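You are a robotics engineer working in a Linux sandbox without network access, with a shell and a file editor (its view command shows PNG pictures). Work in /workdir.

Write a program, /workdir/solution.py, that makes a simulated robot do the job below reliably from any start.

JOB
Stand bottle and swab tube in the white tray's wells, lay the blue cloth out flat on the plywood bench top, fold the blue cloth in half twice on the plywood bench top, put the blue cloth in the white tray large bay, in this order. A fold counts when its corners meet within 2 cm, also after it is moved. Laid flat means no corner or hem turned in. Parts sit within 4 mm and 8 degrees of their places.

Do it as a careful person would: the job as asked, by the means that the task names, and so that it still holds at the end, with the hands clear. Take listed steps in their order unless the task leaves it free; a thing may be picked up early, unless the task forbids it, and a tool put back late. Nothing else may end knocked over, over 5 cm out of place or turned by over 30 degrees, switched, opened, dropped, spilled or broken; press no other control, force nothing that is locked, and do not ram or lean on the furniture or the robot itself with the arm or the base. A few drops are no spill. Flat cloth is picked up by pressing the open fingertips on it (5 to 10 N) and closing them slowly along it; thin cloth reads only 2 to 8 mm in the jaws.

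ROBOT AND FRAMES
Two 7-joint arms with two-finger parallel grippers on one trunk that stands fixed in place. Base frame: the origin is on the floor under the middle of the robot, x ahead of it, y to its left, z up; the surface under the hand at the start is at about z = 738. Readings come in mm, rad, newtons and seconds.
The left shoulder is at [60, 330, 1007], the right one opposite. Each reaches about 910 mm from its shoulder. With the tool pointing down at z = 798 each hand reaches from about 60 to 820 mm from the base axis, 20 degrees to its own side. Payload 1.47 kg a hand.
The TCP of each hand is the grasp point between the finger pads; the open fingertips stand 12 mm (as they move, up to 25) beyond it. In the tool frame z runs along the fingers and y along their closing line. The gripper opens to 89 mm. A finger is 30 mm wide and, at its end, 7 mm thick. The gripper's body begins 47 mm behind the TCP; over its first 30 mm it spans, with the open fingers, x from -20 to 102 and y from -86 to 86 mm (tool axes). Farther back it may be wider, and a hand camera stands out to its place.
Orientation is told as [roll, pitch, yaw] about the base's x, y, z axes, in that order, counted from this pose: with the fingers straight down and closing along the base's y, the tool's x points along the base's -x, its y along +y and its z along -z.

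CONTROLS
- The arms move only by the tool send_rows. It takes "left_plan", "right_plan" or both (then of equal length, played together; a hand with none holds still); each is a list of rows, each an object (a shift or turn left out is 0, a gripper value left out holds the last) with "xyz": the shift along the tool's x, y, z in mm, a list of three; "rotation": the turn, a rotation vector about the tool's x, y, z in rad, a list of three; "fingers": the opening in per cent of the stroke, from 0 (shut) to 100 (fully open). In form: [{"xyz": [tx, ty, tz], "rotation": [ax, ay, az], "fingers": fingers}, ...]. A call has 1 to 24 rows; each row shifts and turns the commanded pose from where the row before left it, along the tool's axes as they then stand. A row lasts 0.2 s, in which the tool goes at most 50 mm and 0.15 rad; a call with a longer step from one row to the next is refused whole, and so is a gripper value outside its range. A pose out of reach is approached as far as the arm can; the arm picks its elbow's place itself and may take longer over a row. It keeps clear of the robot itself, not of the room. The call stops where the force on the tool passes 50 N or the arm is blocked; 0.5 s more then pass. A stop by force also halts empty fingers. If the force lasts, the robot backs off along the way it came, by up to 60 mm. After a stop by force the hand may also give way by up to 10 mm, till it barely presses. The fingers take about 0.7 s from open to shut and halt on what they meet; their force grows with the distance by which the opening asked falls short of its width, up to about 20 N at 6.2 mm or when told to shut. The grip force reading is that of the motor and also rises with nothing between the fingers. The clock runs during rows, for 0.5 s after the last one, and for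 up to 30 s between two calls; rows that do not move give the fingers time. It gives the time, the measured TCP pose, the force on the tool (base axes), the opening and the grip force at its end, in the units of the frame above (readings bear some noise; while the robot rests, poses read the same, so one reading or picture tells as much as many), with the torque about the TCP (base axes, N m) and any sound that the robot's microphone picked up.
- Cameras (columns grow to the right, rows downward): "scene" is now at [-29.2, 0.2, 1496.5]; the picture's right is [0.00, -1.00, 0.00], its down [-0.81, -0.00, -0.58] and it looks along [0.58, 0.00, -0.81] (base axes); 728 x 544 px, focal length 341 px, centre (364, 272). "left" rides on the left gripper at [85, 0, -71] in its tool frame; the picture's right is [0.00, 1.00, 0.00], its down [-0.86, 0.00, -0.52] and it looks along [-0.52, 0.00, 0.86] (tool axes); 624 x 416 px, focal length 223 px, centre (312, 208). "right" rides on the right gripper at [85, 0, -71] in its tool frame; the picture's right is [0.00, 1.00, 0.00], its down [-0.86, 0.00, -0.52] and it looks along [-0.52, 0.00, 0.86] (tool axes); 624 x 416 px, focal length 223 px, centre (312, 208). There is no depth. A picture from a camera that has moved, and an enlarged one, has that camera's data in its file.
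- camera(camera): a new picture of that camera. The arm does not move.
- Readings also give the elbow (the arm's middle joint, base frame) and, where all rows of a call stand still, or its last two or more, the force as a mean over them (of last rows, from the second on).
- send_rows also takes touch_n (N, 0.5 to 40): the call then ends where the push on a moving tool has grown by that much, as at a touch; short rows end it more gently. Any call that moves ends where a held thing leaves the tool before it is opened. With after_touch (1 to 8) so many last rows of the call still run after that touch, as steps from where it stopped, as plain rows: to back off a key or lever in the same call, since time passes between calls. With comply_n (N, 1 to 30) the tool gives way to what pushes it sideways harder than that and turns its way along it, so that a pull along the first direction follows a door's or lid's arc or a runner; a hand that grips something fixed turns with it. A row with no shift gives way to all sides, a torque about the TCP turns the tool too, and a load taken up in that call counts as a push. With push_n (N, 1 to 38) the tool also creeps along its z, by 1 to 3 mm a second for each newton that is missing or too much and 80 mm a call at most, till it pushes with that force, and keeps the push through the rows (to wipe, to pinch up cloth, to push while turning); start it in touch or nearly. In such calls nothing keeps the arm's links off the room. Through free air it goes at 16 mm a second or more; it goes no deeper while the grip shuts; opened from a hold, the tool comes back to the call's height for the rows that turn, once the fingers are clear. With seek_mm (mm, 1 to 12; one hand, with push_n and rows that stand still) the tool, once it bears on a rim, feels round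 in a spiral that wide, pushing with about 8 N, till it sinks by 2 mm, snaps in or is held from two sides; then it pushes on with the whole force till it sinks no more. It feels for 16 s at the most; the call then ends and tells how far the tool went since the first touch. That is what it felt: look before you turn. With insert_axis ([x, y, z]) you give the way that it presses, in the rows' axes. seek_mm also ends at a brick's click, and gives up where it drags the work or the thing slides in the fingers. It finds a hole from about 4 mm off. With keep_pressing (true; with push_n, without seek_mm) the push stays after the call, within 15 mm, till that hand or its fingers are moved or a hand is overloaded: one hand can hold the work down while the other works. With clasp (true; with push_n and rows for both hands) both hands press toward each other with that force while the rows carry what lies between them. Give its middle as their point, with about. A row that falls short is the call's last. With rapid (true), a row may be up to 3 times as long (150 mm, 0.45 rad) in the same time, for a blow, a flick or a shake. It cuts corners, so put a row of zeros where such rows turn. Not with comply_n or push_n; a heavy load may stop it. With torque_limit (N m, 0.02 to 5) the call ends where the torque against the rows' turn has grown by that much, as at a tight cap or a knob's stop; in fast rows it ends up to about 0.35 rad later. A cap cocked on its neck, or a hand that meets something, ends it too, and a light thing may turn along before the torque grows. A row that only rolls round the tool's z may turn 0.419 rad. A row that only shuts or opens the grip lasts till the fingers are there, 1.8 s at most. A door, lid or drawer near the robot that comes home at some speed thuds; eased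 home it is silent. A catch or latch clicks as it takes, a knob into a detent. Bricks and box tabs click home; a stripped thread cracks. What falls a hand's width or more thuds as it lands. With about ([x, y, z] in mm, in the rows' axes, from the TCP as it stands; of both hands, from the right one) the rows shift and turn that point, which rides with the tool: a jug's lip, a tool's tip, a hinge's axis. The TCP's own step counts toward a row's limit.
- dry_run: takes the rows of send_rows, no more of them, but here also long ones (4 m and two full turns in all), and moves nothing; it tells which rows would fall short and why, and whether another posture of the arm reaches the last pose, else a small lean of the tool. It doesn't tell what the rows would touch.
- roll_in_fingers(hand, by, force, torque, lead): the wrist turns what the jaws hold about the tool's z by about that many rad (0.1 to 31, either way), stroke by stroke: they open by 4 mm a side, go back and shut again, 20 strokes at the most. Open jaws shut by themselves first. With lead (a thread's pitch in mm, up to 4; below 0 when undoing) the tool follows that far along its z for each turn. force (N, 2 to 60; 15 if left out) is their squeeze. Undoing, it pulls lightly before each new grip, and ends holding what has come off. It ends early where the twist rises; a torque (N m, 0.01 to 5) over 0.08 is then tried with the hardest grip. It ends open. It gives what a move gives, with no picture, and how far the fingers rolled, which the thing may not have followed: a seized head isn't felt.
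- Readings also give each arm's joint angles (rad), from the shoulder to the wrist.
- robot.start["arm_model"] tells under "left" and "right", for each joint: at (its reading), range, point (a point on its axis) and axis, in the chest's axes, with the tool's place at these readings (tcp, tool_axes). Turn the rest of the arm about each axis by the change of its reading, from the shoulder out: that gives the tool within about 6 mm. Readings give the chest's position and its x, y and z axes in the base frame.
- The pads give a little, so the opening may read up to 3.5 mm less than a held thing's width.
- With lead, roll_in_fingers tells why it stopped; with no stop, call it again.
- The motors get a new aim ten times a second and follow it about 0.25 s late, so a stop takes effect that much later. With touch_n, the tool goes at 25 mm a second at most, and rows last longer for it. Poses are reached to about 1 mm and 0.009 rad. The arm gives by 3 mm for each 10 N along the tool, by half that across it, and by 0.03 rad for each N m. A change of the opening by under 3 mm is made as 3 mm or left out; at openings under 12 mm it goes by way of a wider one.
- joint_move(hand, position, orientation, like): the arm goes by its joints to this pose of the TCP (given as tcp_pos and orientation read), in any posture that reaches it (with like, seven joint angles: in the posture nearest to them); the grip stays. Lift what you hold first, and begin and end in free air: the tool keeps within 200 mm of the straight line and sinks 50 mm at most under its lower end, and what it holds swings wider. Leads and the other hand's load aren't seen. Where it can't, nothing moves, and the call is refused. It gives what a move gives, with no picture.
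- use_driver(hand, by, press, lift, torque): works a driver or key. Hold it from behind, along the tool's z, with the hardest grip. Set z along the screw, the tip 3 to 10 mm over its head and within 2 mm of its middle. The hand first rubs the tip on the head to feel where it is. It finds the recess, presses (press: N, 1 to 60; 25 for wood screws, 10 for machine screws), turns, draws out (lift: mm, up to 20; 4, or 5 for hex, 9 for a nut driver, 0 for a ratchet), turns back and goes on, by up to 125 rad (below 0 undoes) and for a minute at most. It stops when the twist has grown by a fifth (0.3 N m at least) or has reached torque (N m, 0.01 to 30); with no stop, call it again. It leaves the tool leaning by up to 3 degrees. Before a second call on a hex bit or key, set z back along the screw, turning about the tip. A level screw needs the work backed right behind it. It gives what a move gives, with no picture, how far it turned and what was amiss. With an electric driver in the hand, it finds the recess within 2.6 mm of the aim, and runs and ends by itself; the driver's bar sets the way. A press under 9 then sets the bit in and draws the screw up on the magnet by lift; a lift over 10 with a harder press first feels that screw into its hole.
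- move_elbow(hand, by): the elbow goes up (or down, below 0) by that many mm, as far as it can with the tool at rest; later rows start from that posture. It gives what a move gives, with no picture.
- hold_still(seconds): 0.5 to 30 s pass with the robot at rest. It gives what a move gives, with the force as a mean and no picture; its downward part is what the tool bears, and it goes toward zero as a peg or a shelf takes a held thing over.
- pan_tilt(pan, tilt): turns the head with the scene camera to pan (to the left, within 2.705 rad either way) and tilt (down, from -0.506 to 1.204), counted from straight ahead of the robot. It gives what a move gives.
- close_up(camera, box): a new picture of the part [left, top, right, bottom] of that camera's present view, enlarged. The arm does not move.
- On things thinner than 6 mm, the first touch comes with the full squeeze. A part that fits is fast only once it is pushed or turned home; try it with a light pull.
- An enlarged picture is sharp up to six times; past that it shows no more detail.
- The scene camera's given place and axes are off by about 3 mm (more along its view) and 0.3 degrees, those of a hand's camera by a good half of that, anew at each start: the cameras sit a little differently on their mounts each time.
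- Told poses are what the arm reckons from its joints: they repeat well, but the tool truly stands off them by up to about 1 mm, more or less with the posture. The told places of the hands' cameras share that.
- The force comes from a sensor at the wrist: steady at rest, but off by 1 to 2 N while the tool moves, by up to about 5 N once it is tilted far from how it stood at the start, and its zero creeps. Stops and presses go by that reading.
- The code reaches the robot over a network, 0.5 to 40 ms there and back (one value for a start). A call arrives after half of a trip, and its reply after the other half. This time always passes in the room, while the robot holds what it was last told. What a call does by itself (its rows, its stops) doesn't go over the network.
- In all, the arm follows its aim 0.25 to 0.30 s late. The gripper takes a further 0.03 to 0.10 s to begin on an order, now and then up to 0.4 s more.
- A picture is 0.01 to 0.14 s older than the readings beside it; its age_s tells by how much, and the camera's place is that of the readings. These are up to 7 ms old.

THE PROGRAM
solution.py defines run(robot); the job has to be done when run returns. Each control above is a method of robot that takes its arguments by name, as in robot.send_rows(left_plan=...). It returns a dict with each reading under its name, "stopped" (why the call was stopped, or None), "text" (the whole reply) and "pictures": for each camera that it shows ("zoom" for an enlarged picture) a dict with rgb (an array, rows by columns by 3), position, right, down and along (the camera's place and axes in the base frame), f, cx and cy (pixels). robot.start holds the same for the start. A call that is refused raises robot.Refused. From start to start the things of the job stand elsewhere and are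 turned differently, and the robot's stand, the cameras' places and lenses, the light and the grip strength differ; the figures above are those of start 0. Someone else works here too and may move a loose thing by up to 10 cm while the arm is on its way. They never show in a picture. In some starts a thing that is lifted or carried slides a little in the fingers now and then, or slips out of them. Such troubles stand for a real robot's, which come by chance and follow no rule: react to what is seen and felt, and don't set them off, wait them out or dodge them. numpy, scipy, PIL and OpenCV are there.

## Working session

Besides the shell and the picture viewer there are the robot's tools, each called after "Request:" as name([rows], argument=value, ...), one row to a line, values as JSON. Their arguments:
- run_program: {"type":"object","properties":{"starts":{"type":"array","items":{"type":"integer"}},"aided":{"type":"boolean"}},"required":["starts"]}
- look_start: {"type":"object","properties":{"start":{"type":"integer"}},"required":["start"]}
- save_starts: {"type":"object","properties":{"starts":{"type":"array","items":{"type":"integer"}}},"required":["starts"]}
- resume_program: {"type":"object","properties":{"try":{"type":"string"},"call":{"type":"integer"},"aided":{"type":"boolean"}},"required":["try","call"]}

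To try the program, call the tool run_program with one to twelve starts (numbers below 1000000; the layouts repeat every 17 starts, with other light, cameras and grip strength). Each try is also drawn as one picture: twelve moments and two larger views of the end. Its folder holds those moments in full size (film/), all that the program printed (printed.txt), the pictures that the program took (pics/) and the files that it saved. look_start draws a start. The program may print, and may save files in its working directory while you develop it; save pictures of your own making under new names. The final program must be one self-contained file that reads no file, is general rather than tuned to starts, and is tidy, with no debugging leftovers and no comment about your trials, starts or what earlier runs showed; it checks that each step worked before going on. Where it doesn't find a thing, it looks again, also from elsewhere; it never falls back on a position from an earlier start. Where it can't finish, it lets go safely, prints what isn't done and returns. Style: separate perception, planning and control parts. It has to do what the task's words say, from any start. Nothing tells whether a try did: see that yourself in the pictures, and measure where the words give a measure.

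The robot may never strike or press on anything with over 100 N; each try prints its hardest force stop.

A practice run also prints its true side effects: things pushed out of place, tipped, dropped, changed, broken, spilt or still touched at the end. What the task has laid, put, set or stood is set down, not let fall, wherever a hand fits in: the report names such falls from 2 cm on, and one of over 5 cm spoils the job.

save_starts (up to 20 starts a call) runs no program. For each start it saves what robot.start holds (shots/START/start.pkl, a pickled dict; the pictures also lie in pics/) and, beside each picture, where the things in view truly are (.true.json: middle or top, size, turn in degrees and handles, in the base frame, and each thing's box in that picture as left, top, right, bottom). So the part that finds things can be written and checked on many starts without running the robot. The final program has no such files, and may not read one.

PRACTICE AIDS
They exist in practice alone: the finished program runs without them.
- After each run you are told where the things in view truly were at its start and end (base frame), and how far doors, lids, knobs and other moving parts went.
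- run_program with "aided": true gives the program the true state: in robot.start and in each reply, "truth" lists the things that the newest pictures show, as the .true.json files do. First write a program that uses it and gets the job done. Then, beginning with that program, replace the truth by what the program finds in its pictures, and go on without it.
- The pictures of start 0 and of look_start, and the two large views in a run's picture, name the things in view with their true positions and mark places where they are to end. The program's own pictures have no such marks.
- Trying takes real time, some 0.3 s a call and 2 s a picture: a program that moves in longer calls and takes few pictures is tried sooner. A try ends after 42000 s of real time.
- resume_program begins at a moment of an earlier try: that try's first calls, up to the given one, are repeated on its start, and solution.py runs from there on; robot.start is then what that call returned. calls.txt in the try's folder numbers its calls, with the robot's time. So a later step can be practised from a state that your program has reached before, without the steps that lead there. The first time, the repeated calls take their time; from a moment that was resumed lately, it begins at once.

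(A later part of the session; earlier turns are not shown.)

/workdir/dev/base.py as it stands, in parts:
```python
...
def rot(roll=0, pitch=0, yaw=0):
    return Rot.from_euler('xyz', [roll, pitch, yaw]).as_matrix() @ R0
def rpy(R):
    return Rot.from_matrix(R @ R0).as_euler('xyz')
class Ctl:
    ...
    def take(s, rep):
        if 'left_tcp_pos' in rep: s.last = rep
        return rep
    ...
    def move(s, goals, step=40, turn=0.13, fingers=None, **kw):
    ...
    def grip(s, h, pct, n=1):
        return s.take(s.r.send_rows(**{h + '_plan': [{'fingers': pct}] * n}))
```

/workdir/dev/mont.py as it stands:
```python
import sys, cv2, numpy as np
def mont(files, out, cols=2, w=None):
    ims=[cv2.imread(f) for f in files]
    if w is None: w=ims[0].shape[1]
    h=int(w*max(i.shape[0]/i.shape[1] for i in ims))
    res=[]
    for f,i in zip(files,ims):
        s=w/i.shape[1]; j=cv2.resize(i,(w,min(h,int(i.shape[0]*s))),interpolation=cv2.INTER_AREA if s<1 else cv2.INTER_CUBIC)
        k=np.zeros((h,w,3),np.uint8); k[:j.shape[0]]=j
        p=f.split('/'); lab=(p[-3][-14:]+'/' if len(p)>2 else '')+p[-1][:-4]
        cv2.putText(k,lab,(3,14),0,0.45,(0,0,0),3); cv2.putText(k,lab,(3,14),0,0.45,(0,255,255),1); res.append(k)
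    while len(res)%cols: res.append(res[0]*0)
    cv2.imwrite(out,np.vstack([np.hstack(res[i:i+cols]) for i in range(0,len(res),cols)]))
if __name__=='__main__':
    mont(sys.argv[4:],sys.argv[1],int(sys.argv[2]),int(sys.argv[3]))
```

View /workdir/tmp/a.png

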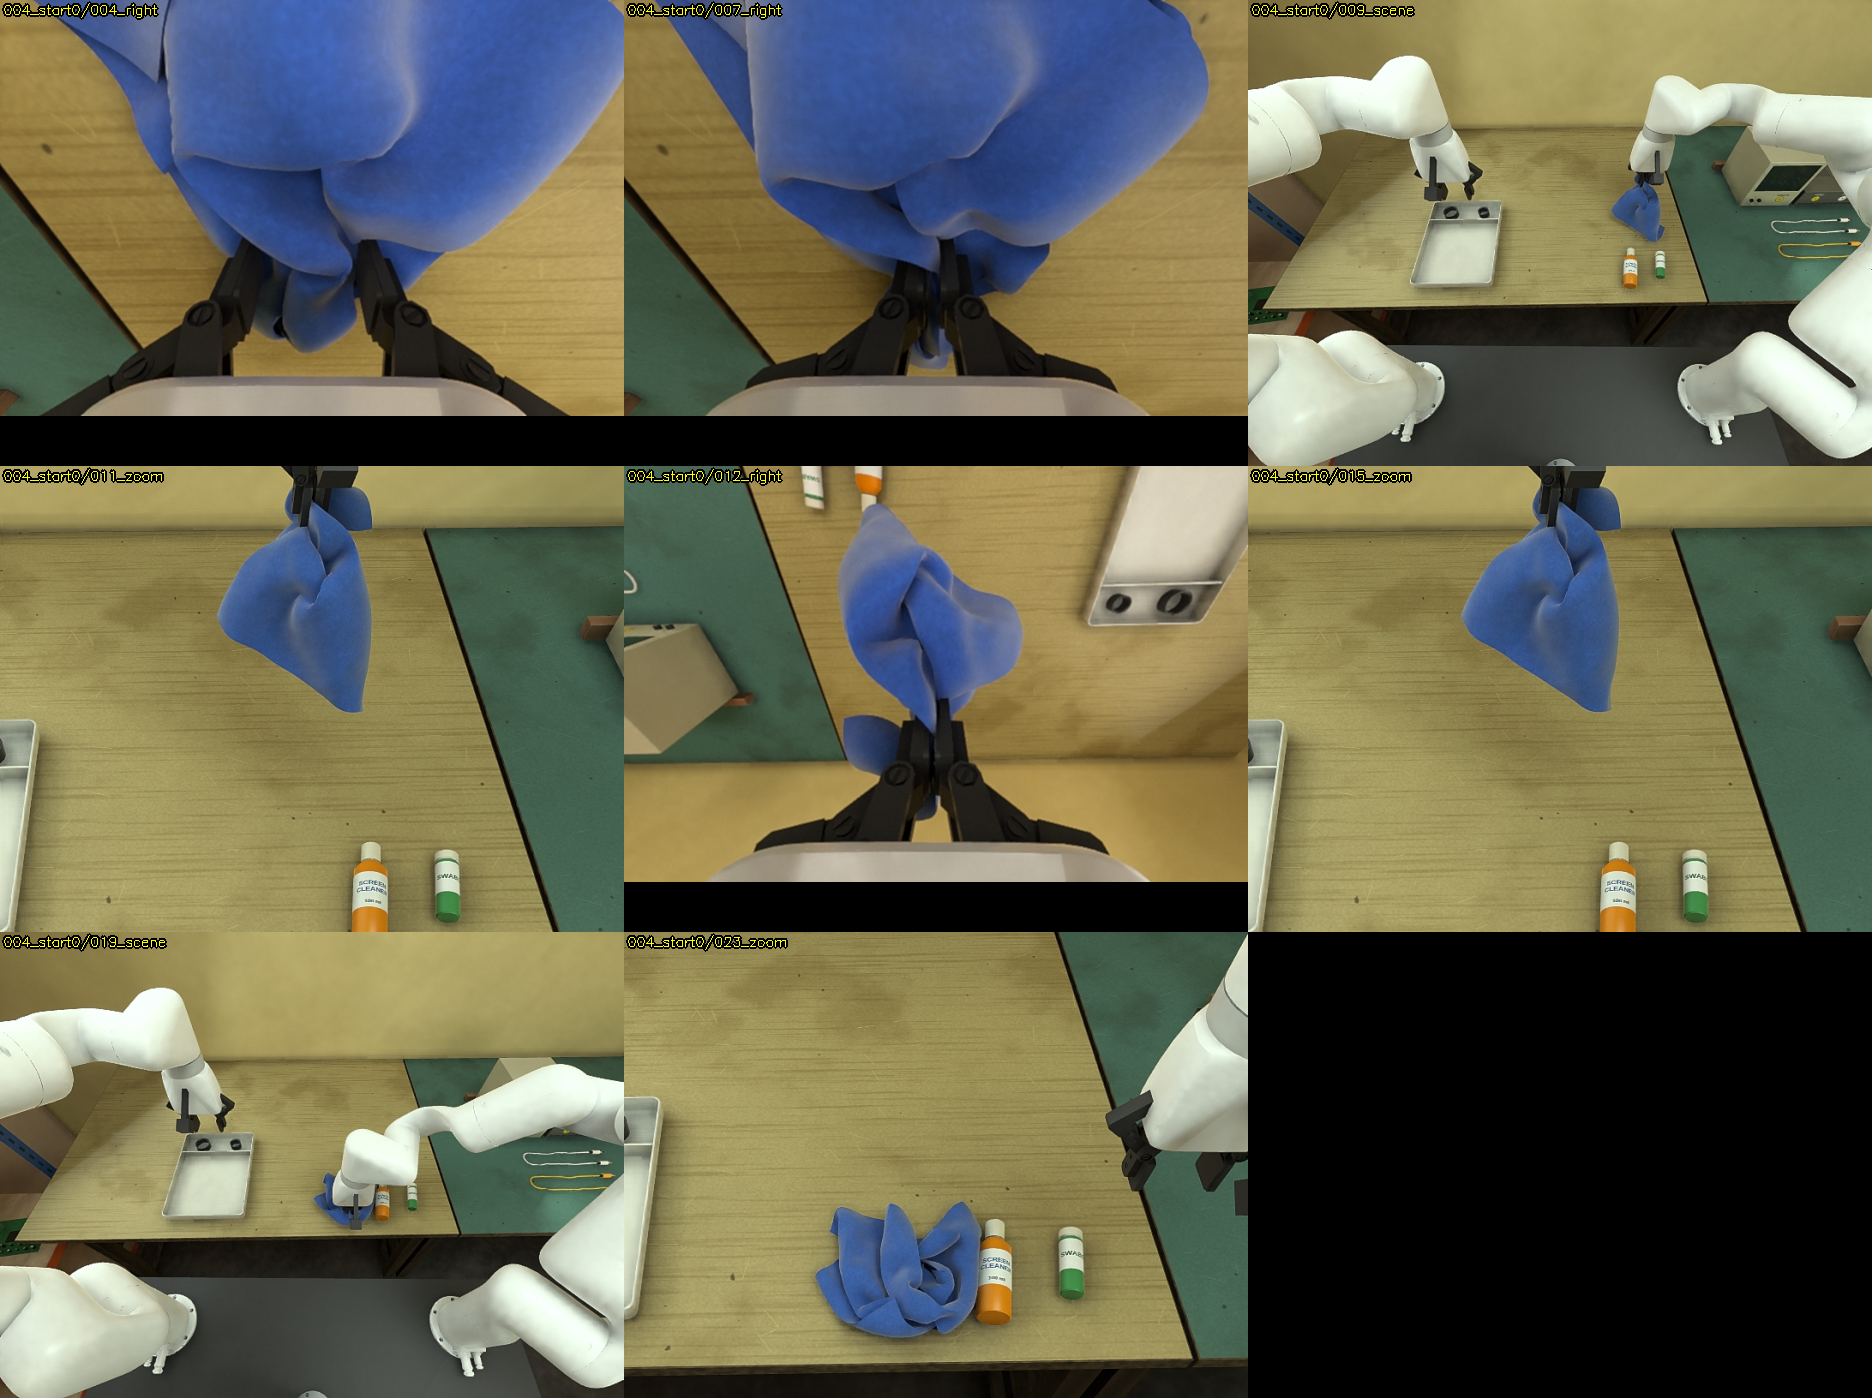

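```bash
cd /workdir; cat runs/004_start0/calls.txt; which gcc g++ cc clang; pip list 2>/dev/null | head -40
```

```text
1 2.4 s send_rows
2 6.4 s send_rows
3 6.5 s camera
4 16.9 s send_rows
5 16.9 s camera
6 18.9 s send_rows
7 18.9 s camera
8 21.8 s send_rows
9 21.8 s close_up
10 21.9 s camera
11 24.4 s hold_still
12 24.4 s close_up
13 26.0 s send_rows
14 30.8 s send_rows
15 30.9 s camera
16 33.7 s send_rows
17 35.9 s send_rows
18 36.0 s close_upwhich: no gcc in (/usr/local/sbin:/usr/local/bin:/usr/sbin:/usr/bin:/sbin:/bin)
which: no g++ in (/usr/local/sbin:/usr/local/bin:/usr/sbin:/usr/bin:/sbin:/bin)
which: no cc in (/usr/local/sbin:/usr/local/bin:/usr/sbin:/usr/bin:/sbin:/bin)
which: no clang in (/usr/local/sbin:/usr/local/bin:/usr/sbin:/usr/bin:/sbin:/bin)
```

```bash
cd /workdir; cat >> dev/base.py <<'EOF'
def frame(z, x):
    z = np.array(z, float); z /= np.linalg.norm(z)
    x = np.array(x, float); x -= z * (x @ z); x /= np.linalg.norm(x)
    return np.column_stack([x, np.cross(z, x), z])
def cl(r):
    for t in r.get('truth', []):
        if 'cloth' in t['name']: return t
_t0 = time.time()
def show(r, h='left right', tag=''):
    t = cl(r)
    print(tag, r.get('time'), 'wall %.0f' % (time.time() - _t0), (r['stopped'] or '')[:90])
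    for k in h.split():
        if k + '_tcp_pos' in r: print('   ', k, r[k+'_tcp_pos'], r[k+'_wrist_force'], r[k+'_opening'], r[k+'_grasp_force'], np.round(r[k+'_joint angles'],1).tolist())
    if t: print('    ', np.array(t['own_corners']).astype(int).tolist(), t['lies_open'])
def project(pic, P):
    d = np.atleast_2d(P) - pic['position']
    z = d @ pic['along']
    return np.column_stack([pic['cx'] + pic['f'] * (d @ pic['right']) / z, pic['cy'] + pic['f'] * (d @ pic['down']) / z])
def zoom(robot, cam, full, P, margin=10):
    uv = project(full, np.array(P, float))
    h, w = full['rgb'].shape[:2]
    lo = np.maximum(uv.min(0) - margin, 0); hi = np.minimum(uv.max(0) + margin, [w, h])
    return robot.close_up(camera=cam, box=[int(lo[0]), int(lo[1]), int(hi[0]), int(hi[1])])
EOF
cat > dev/e3.py <<'EOF'
def run(robot):
    c = Ctl(robot)
    show(c.move({'right': ([520, -30, 1200], rot()), 'left': ([480, 150, 1010], frame([0,-1,0],[0,0,1]))}))
    r = robot.camera(camera='scene'); S = r['pictures']['scene']
    r = robot.camera(camera='left'); show(r)
    A = np.array(cl(r)['own_corners']); A = A[np.argmin(A[:,2])]
    RL = frame([0,-1,0],[0,0,1])
    show(c.move({'left': (A + [0, 80, 5], RL)}))
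    r = robot.camera(camera='left'); show(r)
    A = np.array(cl(r)['own_corners']); A = A[np.argmin(A[:,2])]
    show(c.move({'left': (A + [0, 0, 8], RL)}, step=20))
    r = robot.camera(camera='left')
    show(c.grip('left', 0))
    r = robot.camera(camera='left')
    r = robot.camera(camera='scene')
    show(c.grip('right', 80))
    show(c.move({'right': ([480, -300, 1050], frame([0,1,0],[0,0,1])), 'left': ([480, 0, 1230], frame([0,-1,-0.3],[0,0,1]))}, step=25))
    r = robot.camera(camera='scene')
    r = robot.camera(camera='right'); show(r)
    show(c.move({'right': ([480, -250, 900], frame([0,1,0.5],[0,0,1]))}))
    r = robot.camera(camera='scene')
    r = robot.camera(camera='right'); show(r)
EOF
cat dev/base.py dev/e3.py > solution.py
```

```text
(no output)
```

Request:
resume_program(try="004_start0", call=12, aided=true)

```text
start 0: the program ran to its end; ended at 42 s after 17 calls; force stops 0; side effects: screen cloth is still touched; picture: runs/005_start0/film.png
truly, at the start (base frame, mm): orange cleaner bottle middle [381.0, -198.0, 757.0], turned -98.0 degrees; green swab tube middle [392.0, -288.0, 751.0], turned -100.0 degrees; blue cloth middle [565.0, -233.0, 760.0], its own corners [[686.0, -295.0, 739.0], [641.0, -213.0, 739.0], [492.0, -171.0, 742.0], [517.0, -290.0, 759.0]], 27% lying open; plywood bench top top [669.0, 214.0, 738.0], turned -89.0 degrees; white tray large bay top [434.0, 308.0, 742.0], turned -89.0 degrees; white cleaning tray middle [471.0, 309.0, 753.0], turned -89.0 degrees
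truly, at the end (base frame, mm): orange cleaner bottle middle [381.0, -198.0, 757.0], turned -98.0 degrees; green swab tube middle [392.0, -288.0, 751.0], turned -100.0 degrees; blue cloth middle [501.0, -2.0, 1028.0], its own corners [[424.0, 4.0, 976.0], [569.0, -3.0, 817.0], [524.0, -40.0, 940.0], [480.0, -17.0, 1222.0]], 14% lying open; plywood bench top top [669.0, 214.0, 738.0], turned -89.0 degrees; white tray large bay top [434.0, 308.0, 742.0], turned -89.0 degrees
 27.4 wall 137 
    left [471.6, 180.0, 1007.3] [-0.2, 0.0, -0.3] 52.8 0.0 [0.4, 0.2, -0.6, 2.0, 1.0, 1.7, -2.7]
    right [533.0, -52.9, 1177.5] [0.2, 0.1, -0.1] 2.6 20.0 [3.1, -0.7, -1.7, 0.8, -0.8, 2.0, -2.3]
     [[556, -119, 1127], [570, -46, 1007], [499, -13, 1028], [490, -114, 980]] 0.14
 None wall 139 
     [[558, -119, 1127], [572, -47, 1007], [501, -16, 1028], [490, -111, 979]] 0.14
 30.1 wall 153 
    left [490.2, -30.5, 983.7] [-0.2, -0.4, 0.0] 52.8 0.1 [0.6, 0.3, -0.3, 2.2, 1.9, 1.5, -2.5]
    right [532.9, -52.7, 1177.1] [0.1, 0.2, -0.2] 2.6 19.5 [3.1, -0.7, -1.7, 0.8, -0.8, 2.0, -2.3]
     [[558, -119, 1126], [570, -46, 1006], [501, -15, 1027], [490, -112, 979]] 0.14
 None wall 154 
     [[558, -119, 1126], [571, -46, 1007], [501, -15, 1027], [491, -112, 979]] 0.14
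 31.8 wall 163 
    left [489.9, -112.7, 987.7] [-0.4, -0.6, -0.1] 52.8 0.1 [0.7, 0.4, -0.2, 2.1, 2.0, 1.3, -2.5]
    right [532.9, -52.8, 1177.1] [0.2, 0.0, -0.1] 2.6 19.8 [3.1, -0.7, -1.7, 0.8, -0.8, 2.0, -2.3]
     [[557, -119, 1126], [575, -46, 1007], [516, -33, 1029], [488, -126, 981]] 0.13
 33.9 wall 175 
    left [490.0, -112.6, 987.8] [-0.5, -0.4, 0.0] 1.6 20.0 [0.7, 0.4, -0.2, 2.1, 2.0, 1.3, -2.5]
    right [532.9, -52.7, 1177.1] [0.1, 0.0, 0.0] 2.6 20.2 [3.1, -0.7, -1.7, 0.8, -0.8, 2.0, -2.3]
     [[558, -119, 1126], [576, -44, 1007], [515, -29, 1028], [490, -131, 985]] 0.13
 35.4 wall 183 
    left [490.0, -112.6, 987.8] [-0.4, -0.4, -0.1] 1.6 19.6 [0.7, 0.4, -0.2, 2.1, 2.0, 1.3, -2.5]
    right [532.9, -52.7, 1177.1] [0.0, 0.0, 0.2] 70.7 0.1 [3.1, -0.7, -1.7, 0.8, -0.8, 2.0, -2.3]
     [[518, -65, 741], [586, -34, 762], [599, -195, 739], [490, -131, 985]] 0.21
 39.4 wall 196 
    left [480.5, -0.7, 1229.7] [0.0, -0.5, -0.5] 1.6 19.7 [0.6, -0.2, -0.3, 1.9, 1.3, 1.2, -1.7]
    right [480.0, -299.4, 1049.1] [0.3, -0.3, -0.2] 70.7 0.0 [1.4, -1.5, -1.5, 2.2, 0.1, 1.1, -1.5]
     [[424, 12, 976], [569, 1, 817], [522, -39, 939], [480, -17, 1222]] 0.14
 None wall 198 
     [[424, 13, 976], [569, 1, 817], [525, -38, 940], [480, -17, 1222]] 0.14
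 41.6 wall 205 
    left [480.1, -0.5, 1229.4] [0.1, -0.6, -0.4] 1.6 20.0 [0.6, -0.2, -0.3, 1.9, 1.3, 1.2, -1.7]
    right [480.5, -250.4, 900.5] [0.3, -0.3, 0.0] 70.7 0.0 [1.6, -1.7, -2.0, 2.1, 0.3, 1.2, -2.1]
     [[424, 4, 976], [568, -4, 817], [524, -41, 940], [480, -17, 1222]] 0.14
 None wall 206 
     [[424, 4, 976], [569, -3, 817], [524, -40, 940], [480, -17, 1222]] 0.14
```

```bash
cd /workdir; D=$(ls -d runs/* | tail -1); cat $D/printed.txt; ls $D/pics/*.png;
```

```text
 27.4 wall 137 
    left [471.6, 180.0, 1007.3] [-0.2, 0.0, -0.3] 52.8 0.0 [0.4, 0.2, -0.6, 2.0, 1.0, 1.7, -2.7]
    right [533.0, -52.9, 1177.5] [0.2, 0.1, -0.1] 2.6 20.0 [3.1, -0.7, -1.7, 0.8, -0.8, 2.0, -2.3]
     [[556, -119, 1127], [570, -46, 1007], [499, -13, 1028], [490, -114, 980]] 0.14
 None wall 139 
     [[558, -119, 1127], [572, -47, 1007], [501, -16, 1028], [490, -111, 979]] 0.14
 30.1 wall 153 
    left [490.2, -30.5, 983.7] [-0.2, -0.4, 0.0] 52.8 0.1 [0.6, 0.3, -0.3, 2.2, 1.9, 1.5, -2.5]
    right [532.9, -52.7, 1177.1] [0.1, 0.2, -0.2] 2.6 19.5 [3.1, -0.7, -1.7, 0.8, -0.8, 2.0, -2.3]
     [[558, -119, 1126], [570, -46, 1006], [501, -15, 1027], [490, -112, 979]] 0.14
 None wall 154 
     [[558, -119, 1126], [571, -46, 1007], [501, -15, 1027], [491, -112, 979]] 0.14
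 31.8 wall 163 
    left [489.9, -112.7, 987.7] [-0.4, -0.6, -0.1] 52.8 0.1 [0.7, 0.4, -0.2, 2.1, 2.0, 1.3, -2.5]
    right [532.9, -52.8, 1177.1] [0.2, 0.0, -0.1] 2.6 19.8 [3.1, -0.7, -1.7, 0.8, -0.8, 2.0, -2.3]
     [[557, -119, 1126], [575, -46, 1007], [516, -33, 1029], [488, -126, 981]] 0.13
 33.9 wall 175 
    left [490.0, -112.6, 987.8] [-0.5, -0.4, 0.0] 1.6 20.0 [0.7, 0.4, -0.2, 2.1, 2.0, 1.3, -2.5]
    right [532.9, -52.7, 1177.1] [0.1, 0.0, 0.0] 2.6 20.2 [3.1, -0.7, -1.7, 0.8, -0.8, 2.0, -2.3]
     [[558, -119, 1126], [576, -44, 1007], [515, -29, 1028], [490, -131, 985]] 0.13
 35.4 wall 183 
    left [490.0, -112.6, 987.8] [-0.4, -0.4, -0.1] 1.6 19.6 [0.7, 0.4, -0.2, 2.1, 2.0, 1.3, -2.5]
    right [532.9, -52.7, 1177.1] [0.0, 0.0, 0.2] 70.7 0.1 [3.1, -0.7, -1.7, 0.8, -0.8, 2.0, -2.3]
     [[518, -65, 741], [586, -34, 762], [599, -195, 739], [490, -131, 985]] 0.21
 39.4 wall 196 
    left [480.5, -0.7, 1229.7] [0.0, -0.5, -0.5] 1.6 19.7 [0.6, -0.2, -0.3, 1.9, 1.3, 1.2, -1.7]
    right [480.0, -299.4, 1049.1] [0.3, -0.3, -0.2] 70.7 0.0 [1.4, -1.5, -1.5, 2.2, 0.1, 1.1, -1.5]
     [[424, 12, 976], [569, 1, 817], [522, -39, 939], [480, -17, 1222]] 0.14
 None wall 198 
     [[424, 13, 976], [569, 1, 817], [525, -38, 940], [480, -17, 1222]] 0.14
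 41.6 wall 205 
    left [480.1, -0.5, 1229.4] [0.1, -0.6, -0.4] 1.6 20.0 [0.6, -0.2, -0.3, 1.9, 1.3, 1.2, -1.7]
    right [480.5, -250.4, 900.5] [0.3, -0.3, 0.0] 70.7 0.0 [1.6, -1.7, -2.0, 2.1, 0.3, 1.2, -2.1]
     [[424, 4, 976], [568, -4, 817], [524, -41, 940], [480, -17, 1222]] 0.14
 None wall 206 
     [[424, 4, 976], [569, -3, 817], [524, -40, 940], [480, -17, 1222]] 0.14
runs/005_start0/pics/016_zoom.png
runs/005_start0/pics/018_scene.png
runs/005_start0/pics/019_left.png
runs/005_start0/pics/021_left.png
runs/005_start0/pics/023_left.png
runs/005_start0/pics/026_left.png
runs/005_start0/pics/027_scene.png
runs/005_start0/pics/031_scene.png
runs/005_start0/pics/032_right.png
runs/005_start0/pics/034_scene.png
runs/005_start0/pics/035_right.png
```

```bash
cd /workdir; D=$(ls -d runs/* | tail -1); python3 dev/mont.py tmp/a.png 3 560 $(ls $D/pics/*.png | tail -n +3 | grep -v 027)
```

```text
(no output)
```

View /workdir/tmp/a.png

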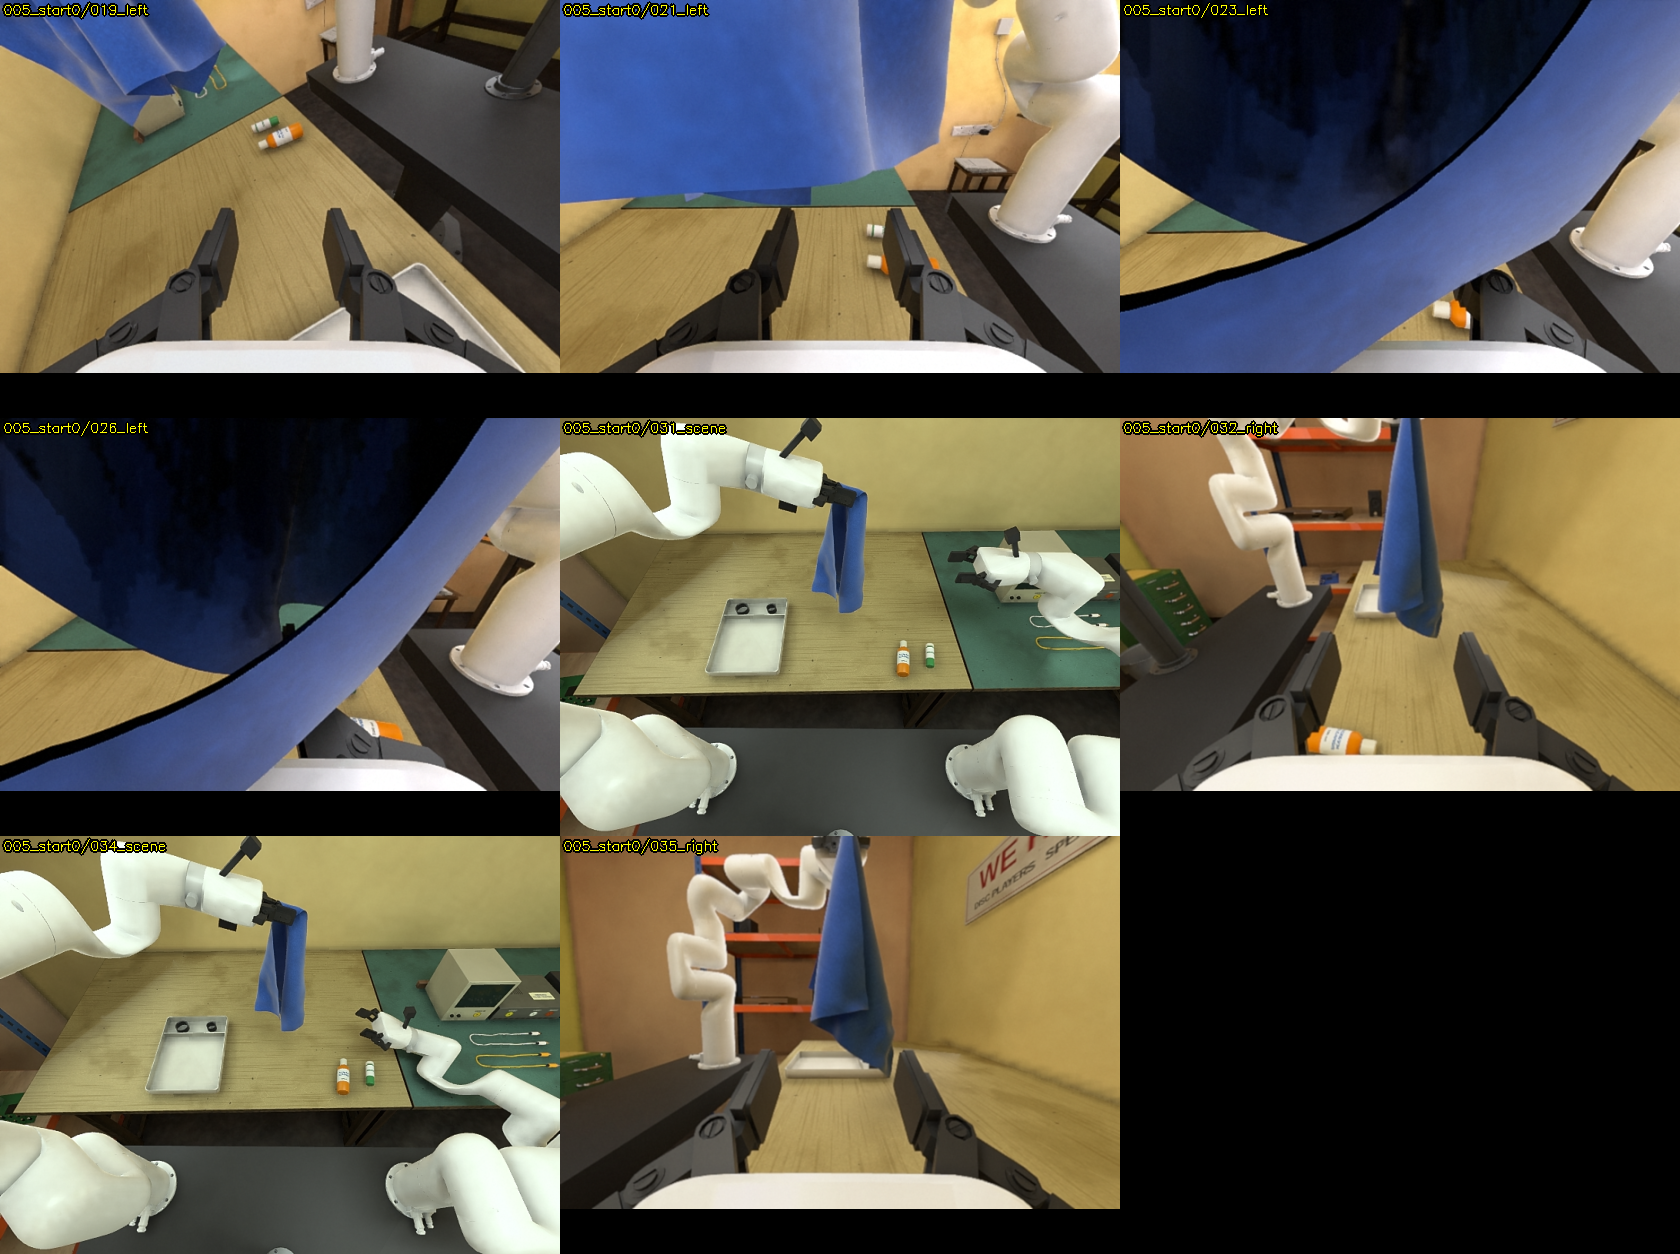

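```bash
cd /workdir; tail -2 runs/005_start0/calls.txt; cat > dev/e4.py <<'EOF'
def run(robot):
    c = Ctl(robot)
    RL = rot(yaw=np.pi/2)
    show(c.move({'right': ([400, -300, 1000], rot(yaw=-0.5)), 'left': ([680, 20, 1130], frame([1,-0.6,-0.8],[0,0,1]))}))
    show(c.move({'left': ([400, 20, 820], rot(yaw=np.pi/2))}, step=30))
    show(c.move({'left': ([320, 20, 785], rot(yaw=np.pi/2))}, step=30))
    r = robot.camera(camera='scene'); S = r['pictures']['scene']; show(r)
    r = zoom(robot, 'scene', S, [[280,220,738],[280,-220,738],[800,0,738]])
    C = np.array(cl(r)['own_corners']); A = C[3]; T = C[1]
    show(c.move({'left': ([320, 20, 785], rot(roll=-0.5, yaw=0.5))}, step=30))
    d = (A - T); d[2] = 0; d /= np.linalg.norm(d)
    P = T + d * 28; P[2] = 800
    RR = frame([0,0,-1], np.cross([0,0,1], d) * np.sign(np.cross([0,0,1], d)[1]))
    show(c.move({'right': (P + [0,-60,60], RR)}, fingers=35))
    show(c.move({'right': (P - [0,0,20], RR)}))
    robot.camera(camera='right')
    show(c.move({'right': (P - [0,0,50], RR)}, step=5, touch_n=4))
    robot.camera(camera='right')
    r = c.take(robot.send_rows(right_plan=[{'fingers': f} for f in (20,10,0)], push_n=6)); show(r)
    robot.camera(camera='right')
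    show(c.move({'right': (P + [0,0,20], RR)}, step=20))
    robot.camera(camera='right')
    show(c.move({'right': ([500,-190,1030], rot(roll=0.4)), 'left': ([500,150,1030], rot(roll=-0.4))}, step=30))
    r = robot.camera(camera='scene'); show(r)
    show(c.move({'right': ([500,-300,1030], rot(roll=0.4))}, step=5, touch_n=2))
    r = robot.camera(camera='scene'); show(r)
EOF
cat dev/base.py dev/e4.py > solution.py
```

```text
28 41.7 s camera
29 41.7 s camera
```

Request:
resume_program(try="005_start0", call=29, aided=true)

```text
start 0: the program ran to its end; ended at 71 s after 19 calls; force stops 0; side effects: screen cloth is still touched; picture: runs/006_start0/film.png
truly, at the start (base frame, mm): orange cleaner bottle middle [381.0, -198.0, 757.0], turned -98.0 degrees; green swab tube middle [392.0, -288.0, 751.0], turned -100.0 degrees; blue cloth middle [565.0, -233.0, 760.0], its own corners [[686.0, -295.0, 739.0], [641.0, -213.0, 739.0], [492.0, -171.0, 742.0], [517.0, -290.0, 759.0]], 27% lying open; plywood bench top top [669.0, 214.0, 738.0], turned -89.0 degrees; white tray large bay top [434.0, 308.0, 742.0], turned -89.0 degrees; white cleaning tray middle [471.0, 309.0, 753.0], turned -89.0 degrees
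truly, at the end (base frame, mm): orange cleaner bottle middle [381.0, -198.0, 757.0], turned -98.0 degrees; green swab tube middle [392.0, -288.0, 751.0], turned -100.0 degrees; blue cloth middle [524.0, 107.0, 837.0], its own corners [[423.0, 128.0, 772.0], [629.0, 55.0, 743.0], [431.0, 79.0, 739.0], [502.0, 143.0, 1015.0]], 19% lying open; plywood bench top top [669.0, 214.0, 738.0], turned -89.0 degrees; white tray large bay top [434.0, 308.0, 742.0], turned -89.0 degrees; white cleaning tray middle [471.0, 309.0, 753.0], turned -89.0 degrees
], [320, 23, 768]] 0.28
 53.9 wall 126 
    left [320.0, 20.2, 784.5] [0.1, -0.3, -0.2] 1.6 20.3 [-0.0, 0.2, 0.8, 2.8, -0.1, -0.3, -1.8]
    right [399.9, -299.9, 999.3] [0.1, 0.2, 0.0] 70.7 0.0 [1.3, -0.8, -0.9, 2.3, -0.6, 1.4, -2.0]
     [[460, -17, 739], [635, 54, 741], [599, 0, 747], [326, 14, 770]] 0.29
 57.3 wall 142 
    left [320.0, 20.4, 784.5] [0.1, -0.3, -0.1] 1.6 19.8 [-0.0, 0.2, 0.8, 2.8, -0.1, -0.3, -1.8]
    right [623.6, -11.2, 859.8] [0.0, 0.1, 0.1] 30.7 0.1 [3.1, -1.0, -2.1, 1.3, -0.8, 1.3, -0.8]
     [[460, -17, 739], [635, 54, 741], [599, 0, 747], [326, 14, 770]] 0.29
 59.5 wall 152 
    left [320.1, 20.5, 784.5] [0.1, -0.4, 0.0] 1.6 20.1 [-0.0, 0.2, 0.8, 2.8, -0.1, -0.3, -1.8]
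    right [621.9, 29.9, 806.5] [0.0, 0.3, 0.1] 30.7 0.0 [3.1, -1.5, -1.6, 1.2, -1.5, 1.6, -0.6]
     [[460, -17, 739], [634, 52, 741], [599, 0, 747], [326, 15, 770]] 0.29
 60.3 wall 157 
    left [320.1, 20.5, 784.5] [0.0, -0.4, 0.1] 1.6 19.7 [-0.0, 0.2, 0.8, 2.8, -0.1, -0.3, -1.8]
    right [621.9, 30.1, 805.1] [0.0, 0.2, 0.2] 30.7 0.1 [3.1, -1.5, -1.5, 1.2, -1.5, 1.6, -0.6]
     [[460, -17, 739], [634, 52, 741], [599, 0, 747], [326, 14, 770]] 0.29
 61.8 wall 165 
    left [320.1, 20.5, 784.5] [0.1, -0.4, 0.1] 1.6 20.3 [-0.0, 0.2, 0.8, 2.8, -0.1, -0.3, -1.8]
    right [622.0, 30.2, 802.2] [0.1, 0.1, 0.2] 0.0 16.7 [3.1, -1.5, -1.5, 1.2, -1.5, 1.6, -0.6]
     [[460, -17, 739], [634, 52, 741], [599, 0, 747], [326, 14, 770]] 0.29
 62.6 wall 170 
    left [320.1, 20.5, 784.5] [0.1, -0.4, 0.2] 1.6 20.0 [-0.0, 0.2, 0.8, 2.8, -0.1, -0.3, -1.8]
    right [622.2, 30.2, 803.3] [0.0, 0.2, 0.0] 0.0 16.6 [3.1, -1.5, -1.5, 1.2, -1.5, 1.6, -0.6]
     [[460, -17, 739], [634, 52, 741], [599, 0, 747], [326, 14, 770]] 0.29
 65.9 wall 186 
    left [499.4, 149.7, 1030.7] [0.0, -0.1, -0.1] 1.6 20.1 [-1.2, 0.9, 1.9, 2.0, -0.6, 1.2, -2.3]
    right [498.6, -189.5, 1030.1] [0.2, 0.2, 0.0] 0.0 16.6 [2.2, -1.6, -1.0, 2.0, -1.1, 1.8, -2.0]
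     [[424, 132, 772], [629, 55, 743], [431, 79, 739], [502, 143, 1015]] 0.19
 None wall 187 
     [[425, 124, 772], [629, 55, 743], [431, 79, 739], [502, 143, 1015]] 0.19
 71.1 wall 206 
    left [499.2, 149.8, 1030.5] [-0.1, -0.3, -0.2] 1.6 20.0 [-1.2, 0.9, 1.9, 2.0, -0.6, 1.2, -2.3]
    right [501.0, -299.7, 1030.6] [-0.1, 0.2, -0.1] 0.0 16.1 [2.0, -1.7, -0.9, 1.9, -1.1, 1.9, -2.2]
     [[423, 128, 772], [629, 55, 743], [431, 79, 739], [502, 143, 1015]] 0.19
 None wall 206 
     [[423, 128, 772], [629, 55, 743], [431, 79, 739], [502, 143, 1015]] 0.19
```

```bash
cd /workdir; D=$(ls -d runs/* | tail -1); python3 dev/mont.py tmp/a.png 3 560 $(ls $D/pics/*.png | tail -n +2)
```

```text
(no output)
```

View /workdir/tmp/a.png

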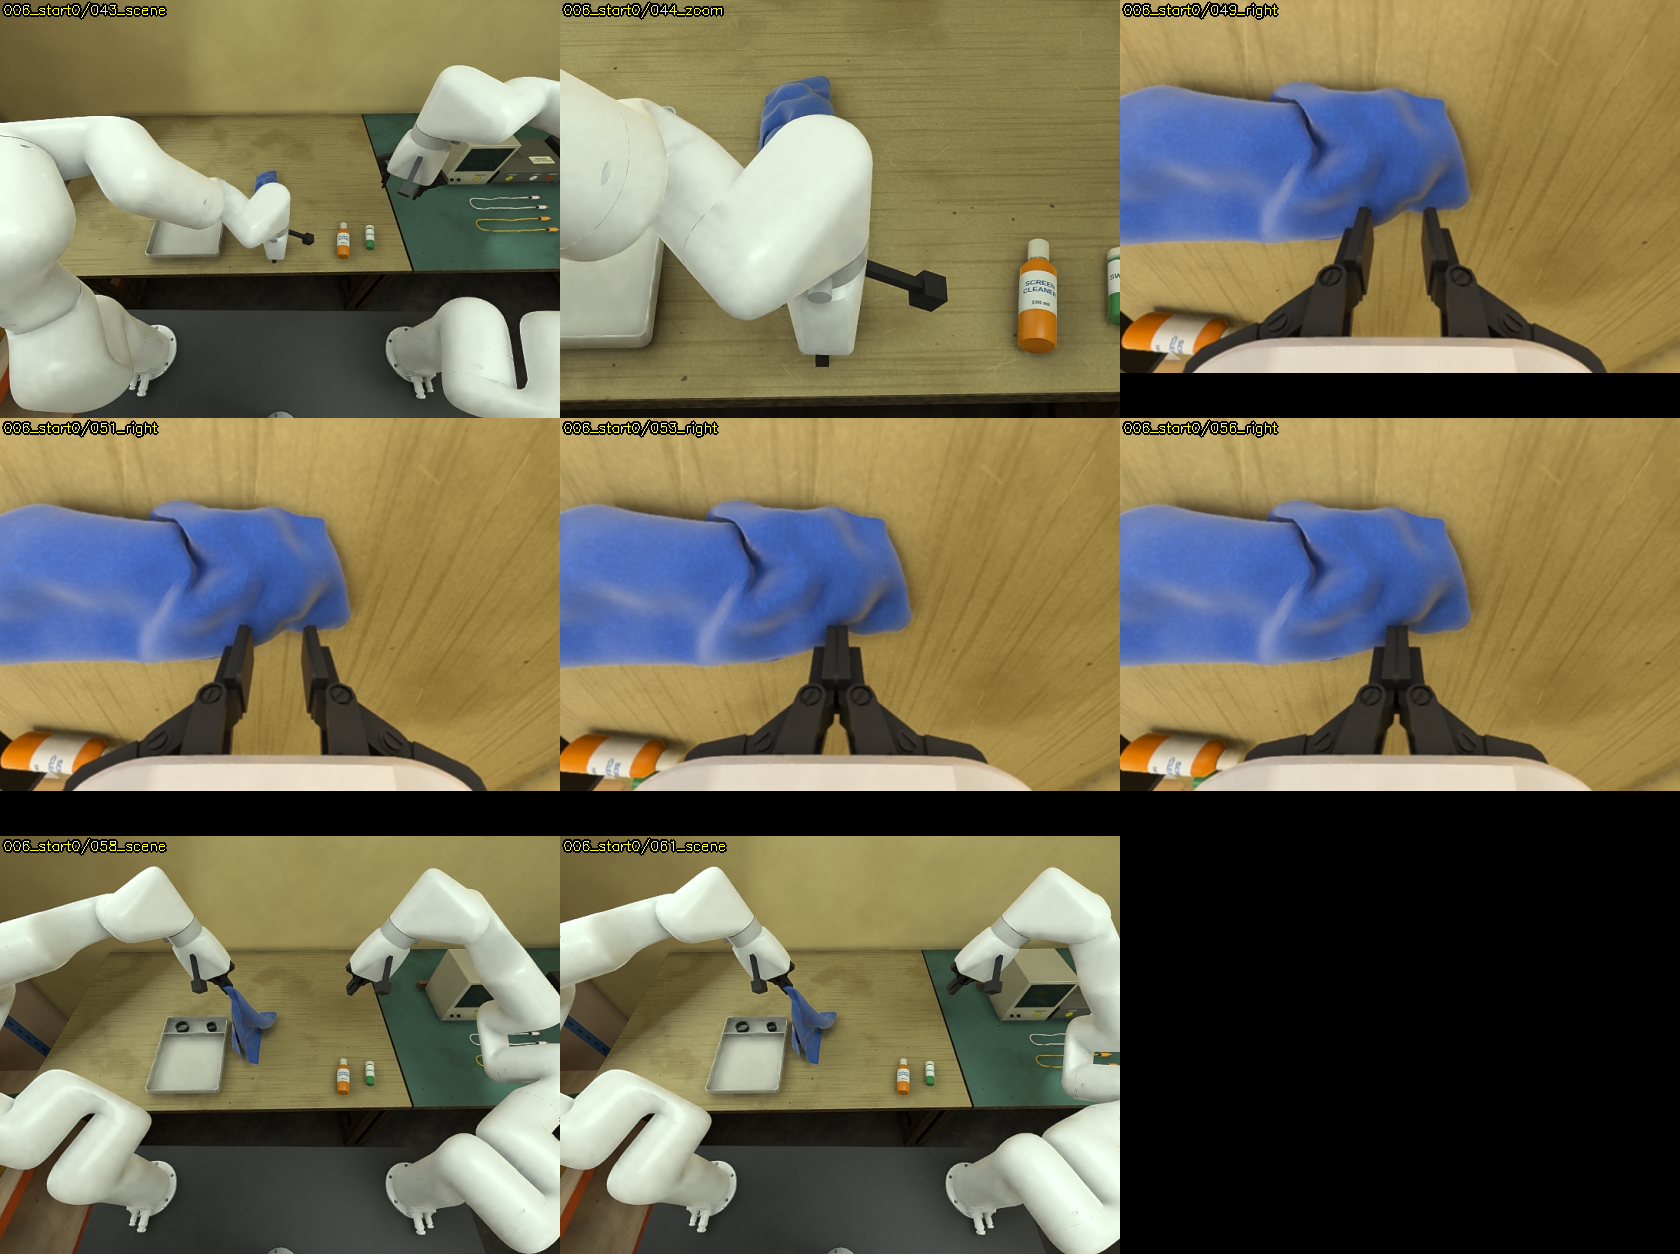

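```bash
cd /workdir; cat > dev/kin.py <<'EOF'
def skew(a):
    return np.array([[0, -a[2], a[1]], [a[2], 0, -a[0]], [-a[1], a[0], 0]])
def rotvec(R):
    return cv2.Rodrigues(R)[0].ravel()
class Arm:
    def __init__(s, model, chest):
        s.q0 = np.array(model['at']); s.range = np.array(model['range'])
        s.point = np.array(model['point']) + chest
        s.axis = np.array(model['axis']); s.axis /= np.linalg.norm(s.axis, axis=1)[:, None]
        s.K = [skew(a) for a in s.axis]; s.K2 = [k @ k for k in s.K]
        s.tcp = np.array(model['tcp']) + chest
        u, _, vt = np.linalg.svd(np.array(model['tool_axes']).T); s.R = u @ vt
    def fk(s, q):
        R = np.eye(3); t = np.zeros(3); P = np.empty((7, 3)); W = np.empty((7, 3))
        for i, a in enumerate(q - s.q0):
            P[i] = R @ s.point[i] + t; W[i] = R @ s.axis[i]
            R = R @ (np.eye(3) + np.sin(a) * s.K[i] + (1 - np.cos(a)) * s.K2[i])
            t = P[i] - R @ s.point[i]
        return R @ s.tcp + t, R @ s.R, P, W
    def ik(s, p, R, q, like=None, iters=40):
        q = np.array(q, float)
        for it in range(iters):
            pp, RR, P, W = s.fk(q)
            e = np.r_[(p - pp) / 300, rotvec(R @ RR.T)]
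            J = np.vstack([np.cross(W, pp - P).T / 300, W.T])
            Ji = J.T @ np.linalg.inv(J @ J.T + 1e-3 * np.eye(6))
            dq = Ji @ e
            if like is not None and it < iters - 5:
                d = (like - q) * np.array([0.5, 0.1, 0.5, 0, 0, 0, 0]); dq += d - Ji @ (J @ d)
            q = np.clip(q + dq / max(1, np.abs(dq).max() / 0.4), s.range[:, 0] + 0.03, s.range[:, 1] - 0.03)
            if np.abs(dq).max() < 1e-3: break
        return q, np.linalg.norm(e) * 300
EOF
cat > tmp/k1.py <<'EOF'
exec(open('dev/base.py').read()); exec(open('dev/kin.py').read())
import pickle
np.set_printoptions(precision=2,suppress=True,linewidth=150)
s=pickle.load(open('shots/0/start.pkl','rb'))
A={h:Arm(s['arm_model'][h],np.array(s['chest position'])) for h in ('left','right')}
p,R,P,W=A['left'].fk(np.array([-0.023, 0.328, 0.086, 1.88, -0.035, 0.937, -3.061])); print(p,rpy(R),P[3])
p,R,P,W=A['right'].fk(np.array([2.22, -0.658, -1.792, 1.824, -0.679, 1.241, -2.512])); print(p,rpy(R),P[3])
for h in A:
  p,R,P,W=A[h].fk(np.zeros(7)); print(p,R,P,W,sep='\n')
# emulate solver
def path(h,q,p1,R1,n=40):
    p,R,_,_=A[h].fk(q); rv=rotvec(R.T@R1)
    for i in range(1,n+1):
        q,e=A[h].ik(p+(np.array(p1)-p)*i/n,R@cv2.Rodrigues(rv*i/n)[0],q,iters=5)
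    return q,e
q=np.array(s['right_joint angles']); 
q,e=path('right',q,[430,-240,900],rot()); print(q,e,'true [1.559, -0.654, -1.215, 2.421, -0.698, 1.096, -2.351]')
q,e=path('right',np.array([1.559, -0.654, -1.215, 2.421, -0.698, 1.096, -2.351]),[580,-240,930],rot()); print(q,e,'true [2.22, -0.658, -1.792, 1.824, -0.679, 1.241, -2.512]')
q,e=path('left',np.array(s['left_joint angles']),[600,300,880],rot()); print(q,e,'true [-0.023, 0.328, 0.086, 1.88, -0.035, 0.937, -3.061]')
q,e=path('left',np.array([-0.0, 0.2, 0.8, 2.8, -0.1, -0.3, -1.8]),[500,150,1030],rot(roll=-.4)); print(q,e,'true [-1.2, 0.9, 1.9, 2.0, -0.6, 1.2, -2.3]')
t=time.time(); 
for i in range(20): A['left'].ik(np.array([500,0,760]),rot(),[0.6,.3,0,1.8,0,1.2,-2.4])
print((time.time()-t)/20)
EOF
python3 tmp/k1.py
```

```text
[600.14 300.27 879.35] [0. 0. 0.] [ 204.11  328.81 1267.3 ]
[ 580.23 -240.19  928.81] [0.   0.01 0.  ] [ 214.74 -448.95 1231.58]
[ -40.78  330.01 1888.98]
[[-1.  0. -0.]
 [-0. -1. -0.]
 [-0. -0.  1.]]
[[  60.1   330.   1006.8 ]
 [  60.1   330.   1006.8 ]
 [  60.12  330.01 1299.83]
 [ 112.65  330.01 1299.78]
 [  35.16  329.95 1642.21]
 [  35.16  329.95 1642.21]
 [ -40.82  329.99 1739.18]]
[[ 0.  0. -1.]
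 [-0.  1.  0.]
 [ 0.  0. -1.]
 [-0.  1.  0.]
 [ 0.  0. -1.]
 [-0.  1. -0.]
 [ 0.  0. -1.]]
[ -40.83 -329.88 1889.11]
[[-1.  0.  0.]
 [-0. -1.  0.]
 [ 0.  0.  1.]]
[[  60.1  -330.   1006.8 ]
 [  60.1  -330.   1006.8 ]
 [  60.08 -330.02 1299.82]
 [ 112.59 -329.95 1299.76]
 [  35.07 -329.97 1642.3 ]
 [  35.07 -329.97 1642.3 ]
 [ -40.89 -329.93 1739.31]]
[[ 0.  0.  1.]
 [ 0.  1.  0.]
 [ 0. -0.  1.]
 [ 0.  1. -0.]
 [ 0.  0.  1.]
 [-0.  1. -0.]
 [ 0.  0.  1.]]
[ 1.56 -0.66 -1.22  2.42 -0.7   1.1  -2.35] 0.048902018229161584 true [1.559, -0.654, -1.215, 2.421, -0.698, 1.096, -2.351]
[ 2.21 -0.65 -1.79  1.83 -0.68  1.23 -2.51] 0.06506075081985181 true [2.22, -0.658, -1.792, 1.824, -0.679, 1.241, -2.512]
[ 0.12  0.33 -0.07  1.88  0.03  0.94 -3.02] 25.14586267606929 true [-0.023, 0.328, 0.086, 1.88, -0.035, 0.937, -3.061]
[-1.25  0.87  1.87  2.01 -0.54  1.21 -2.36] 0.16573753408376335 true [-1.2, 0.9, 1.9, 2.0, -0.6, 1.2, -2.3]
0.00045849084854125975
```

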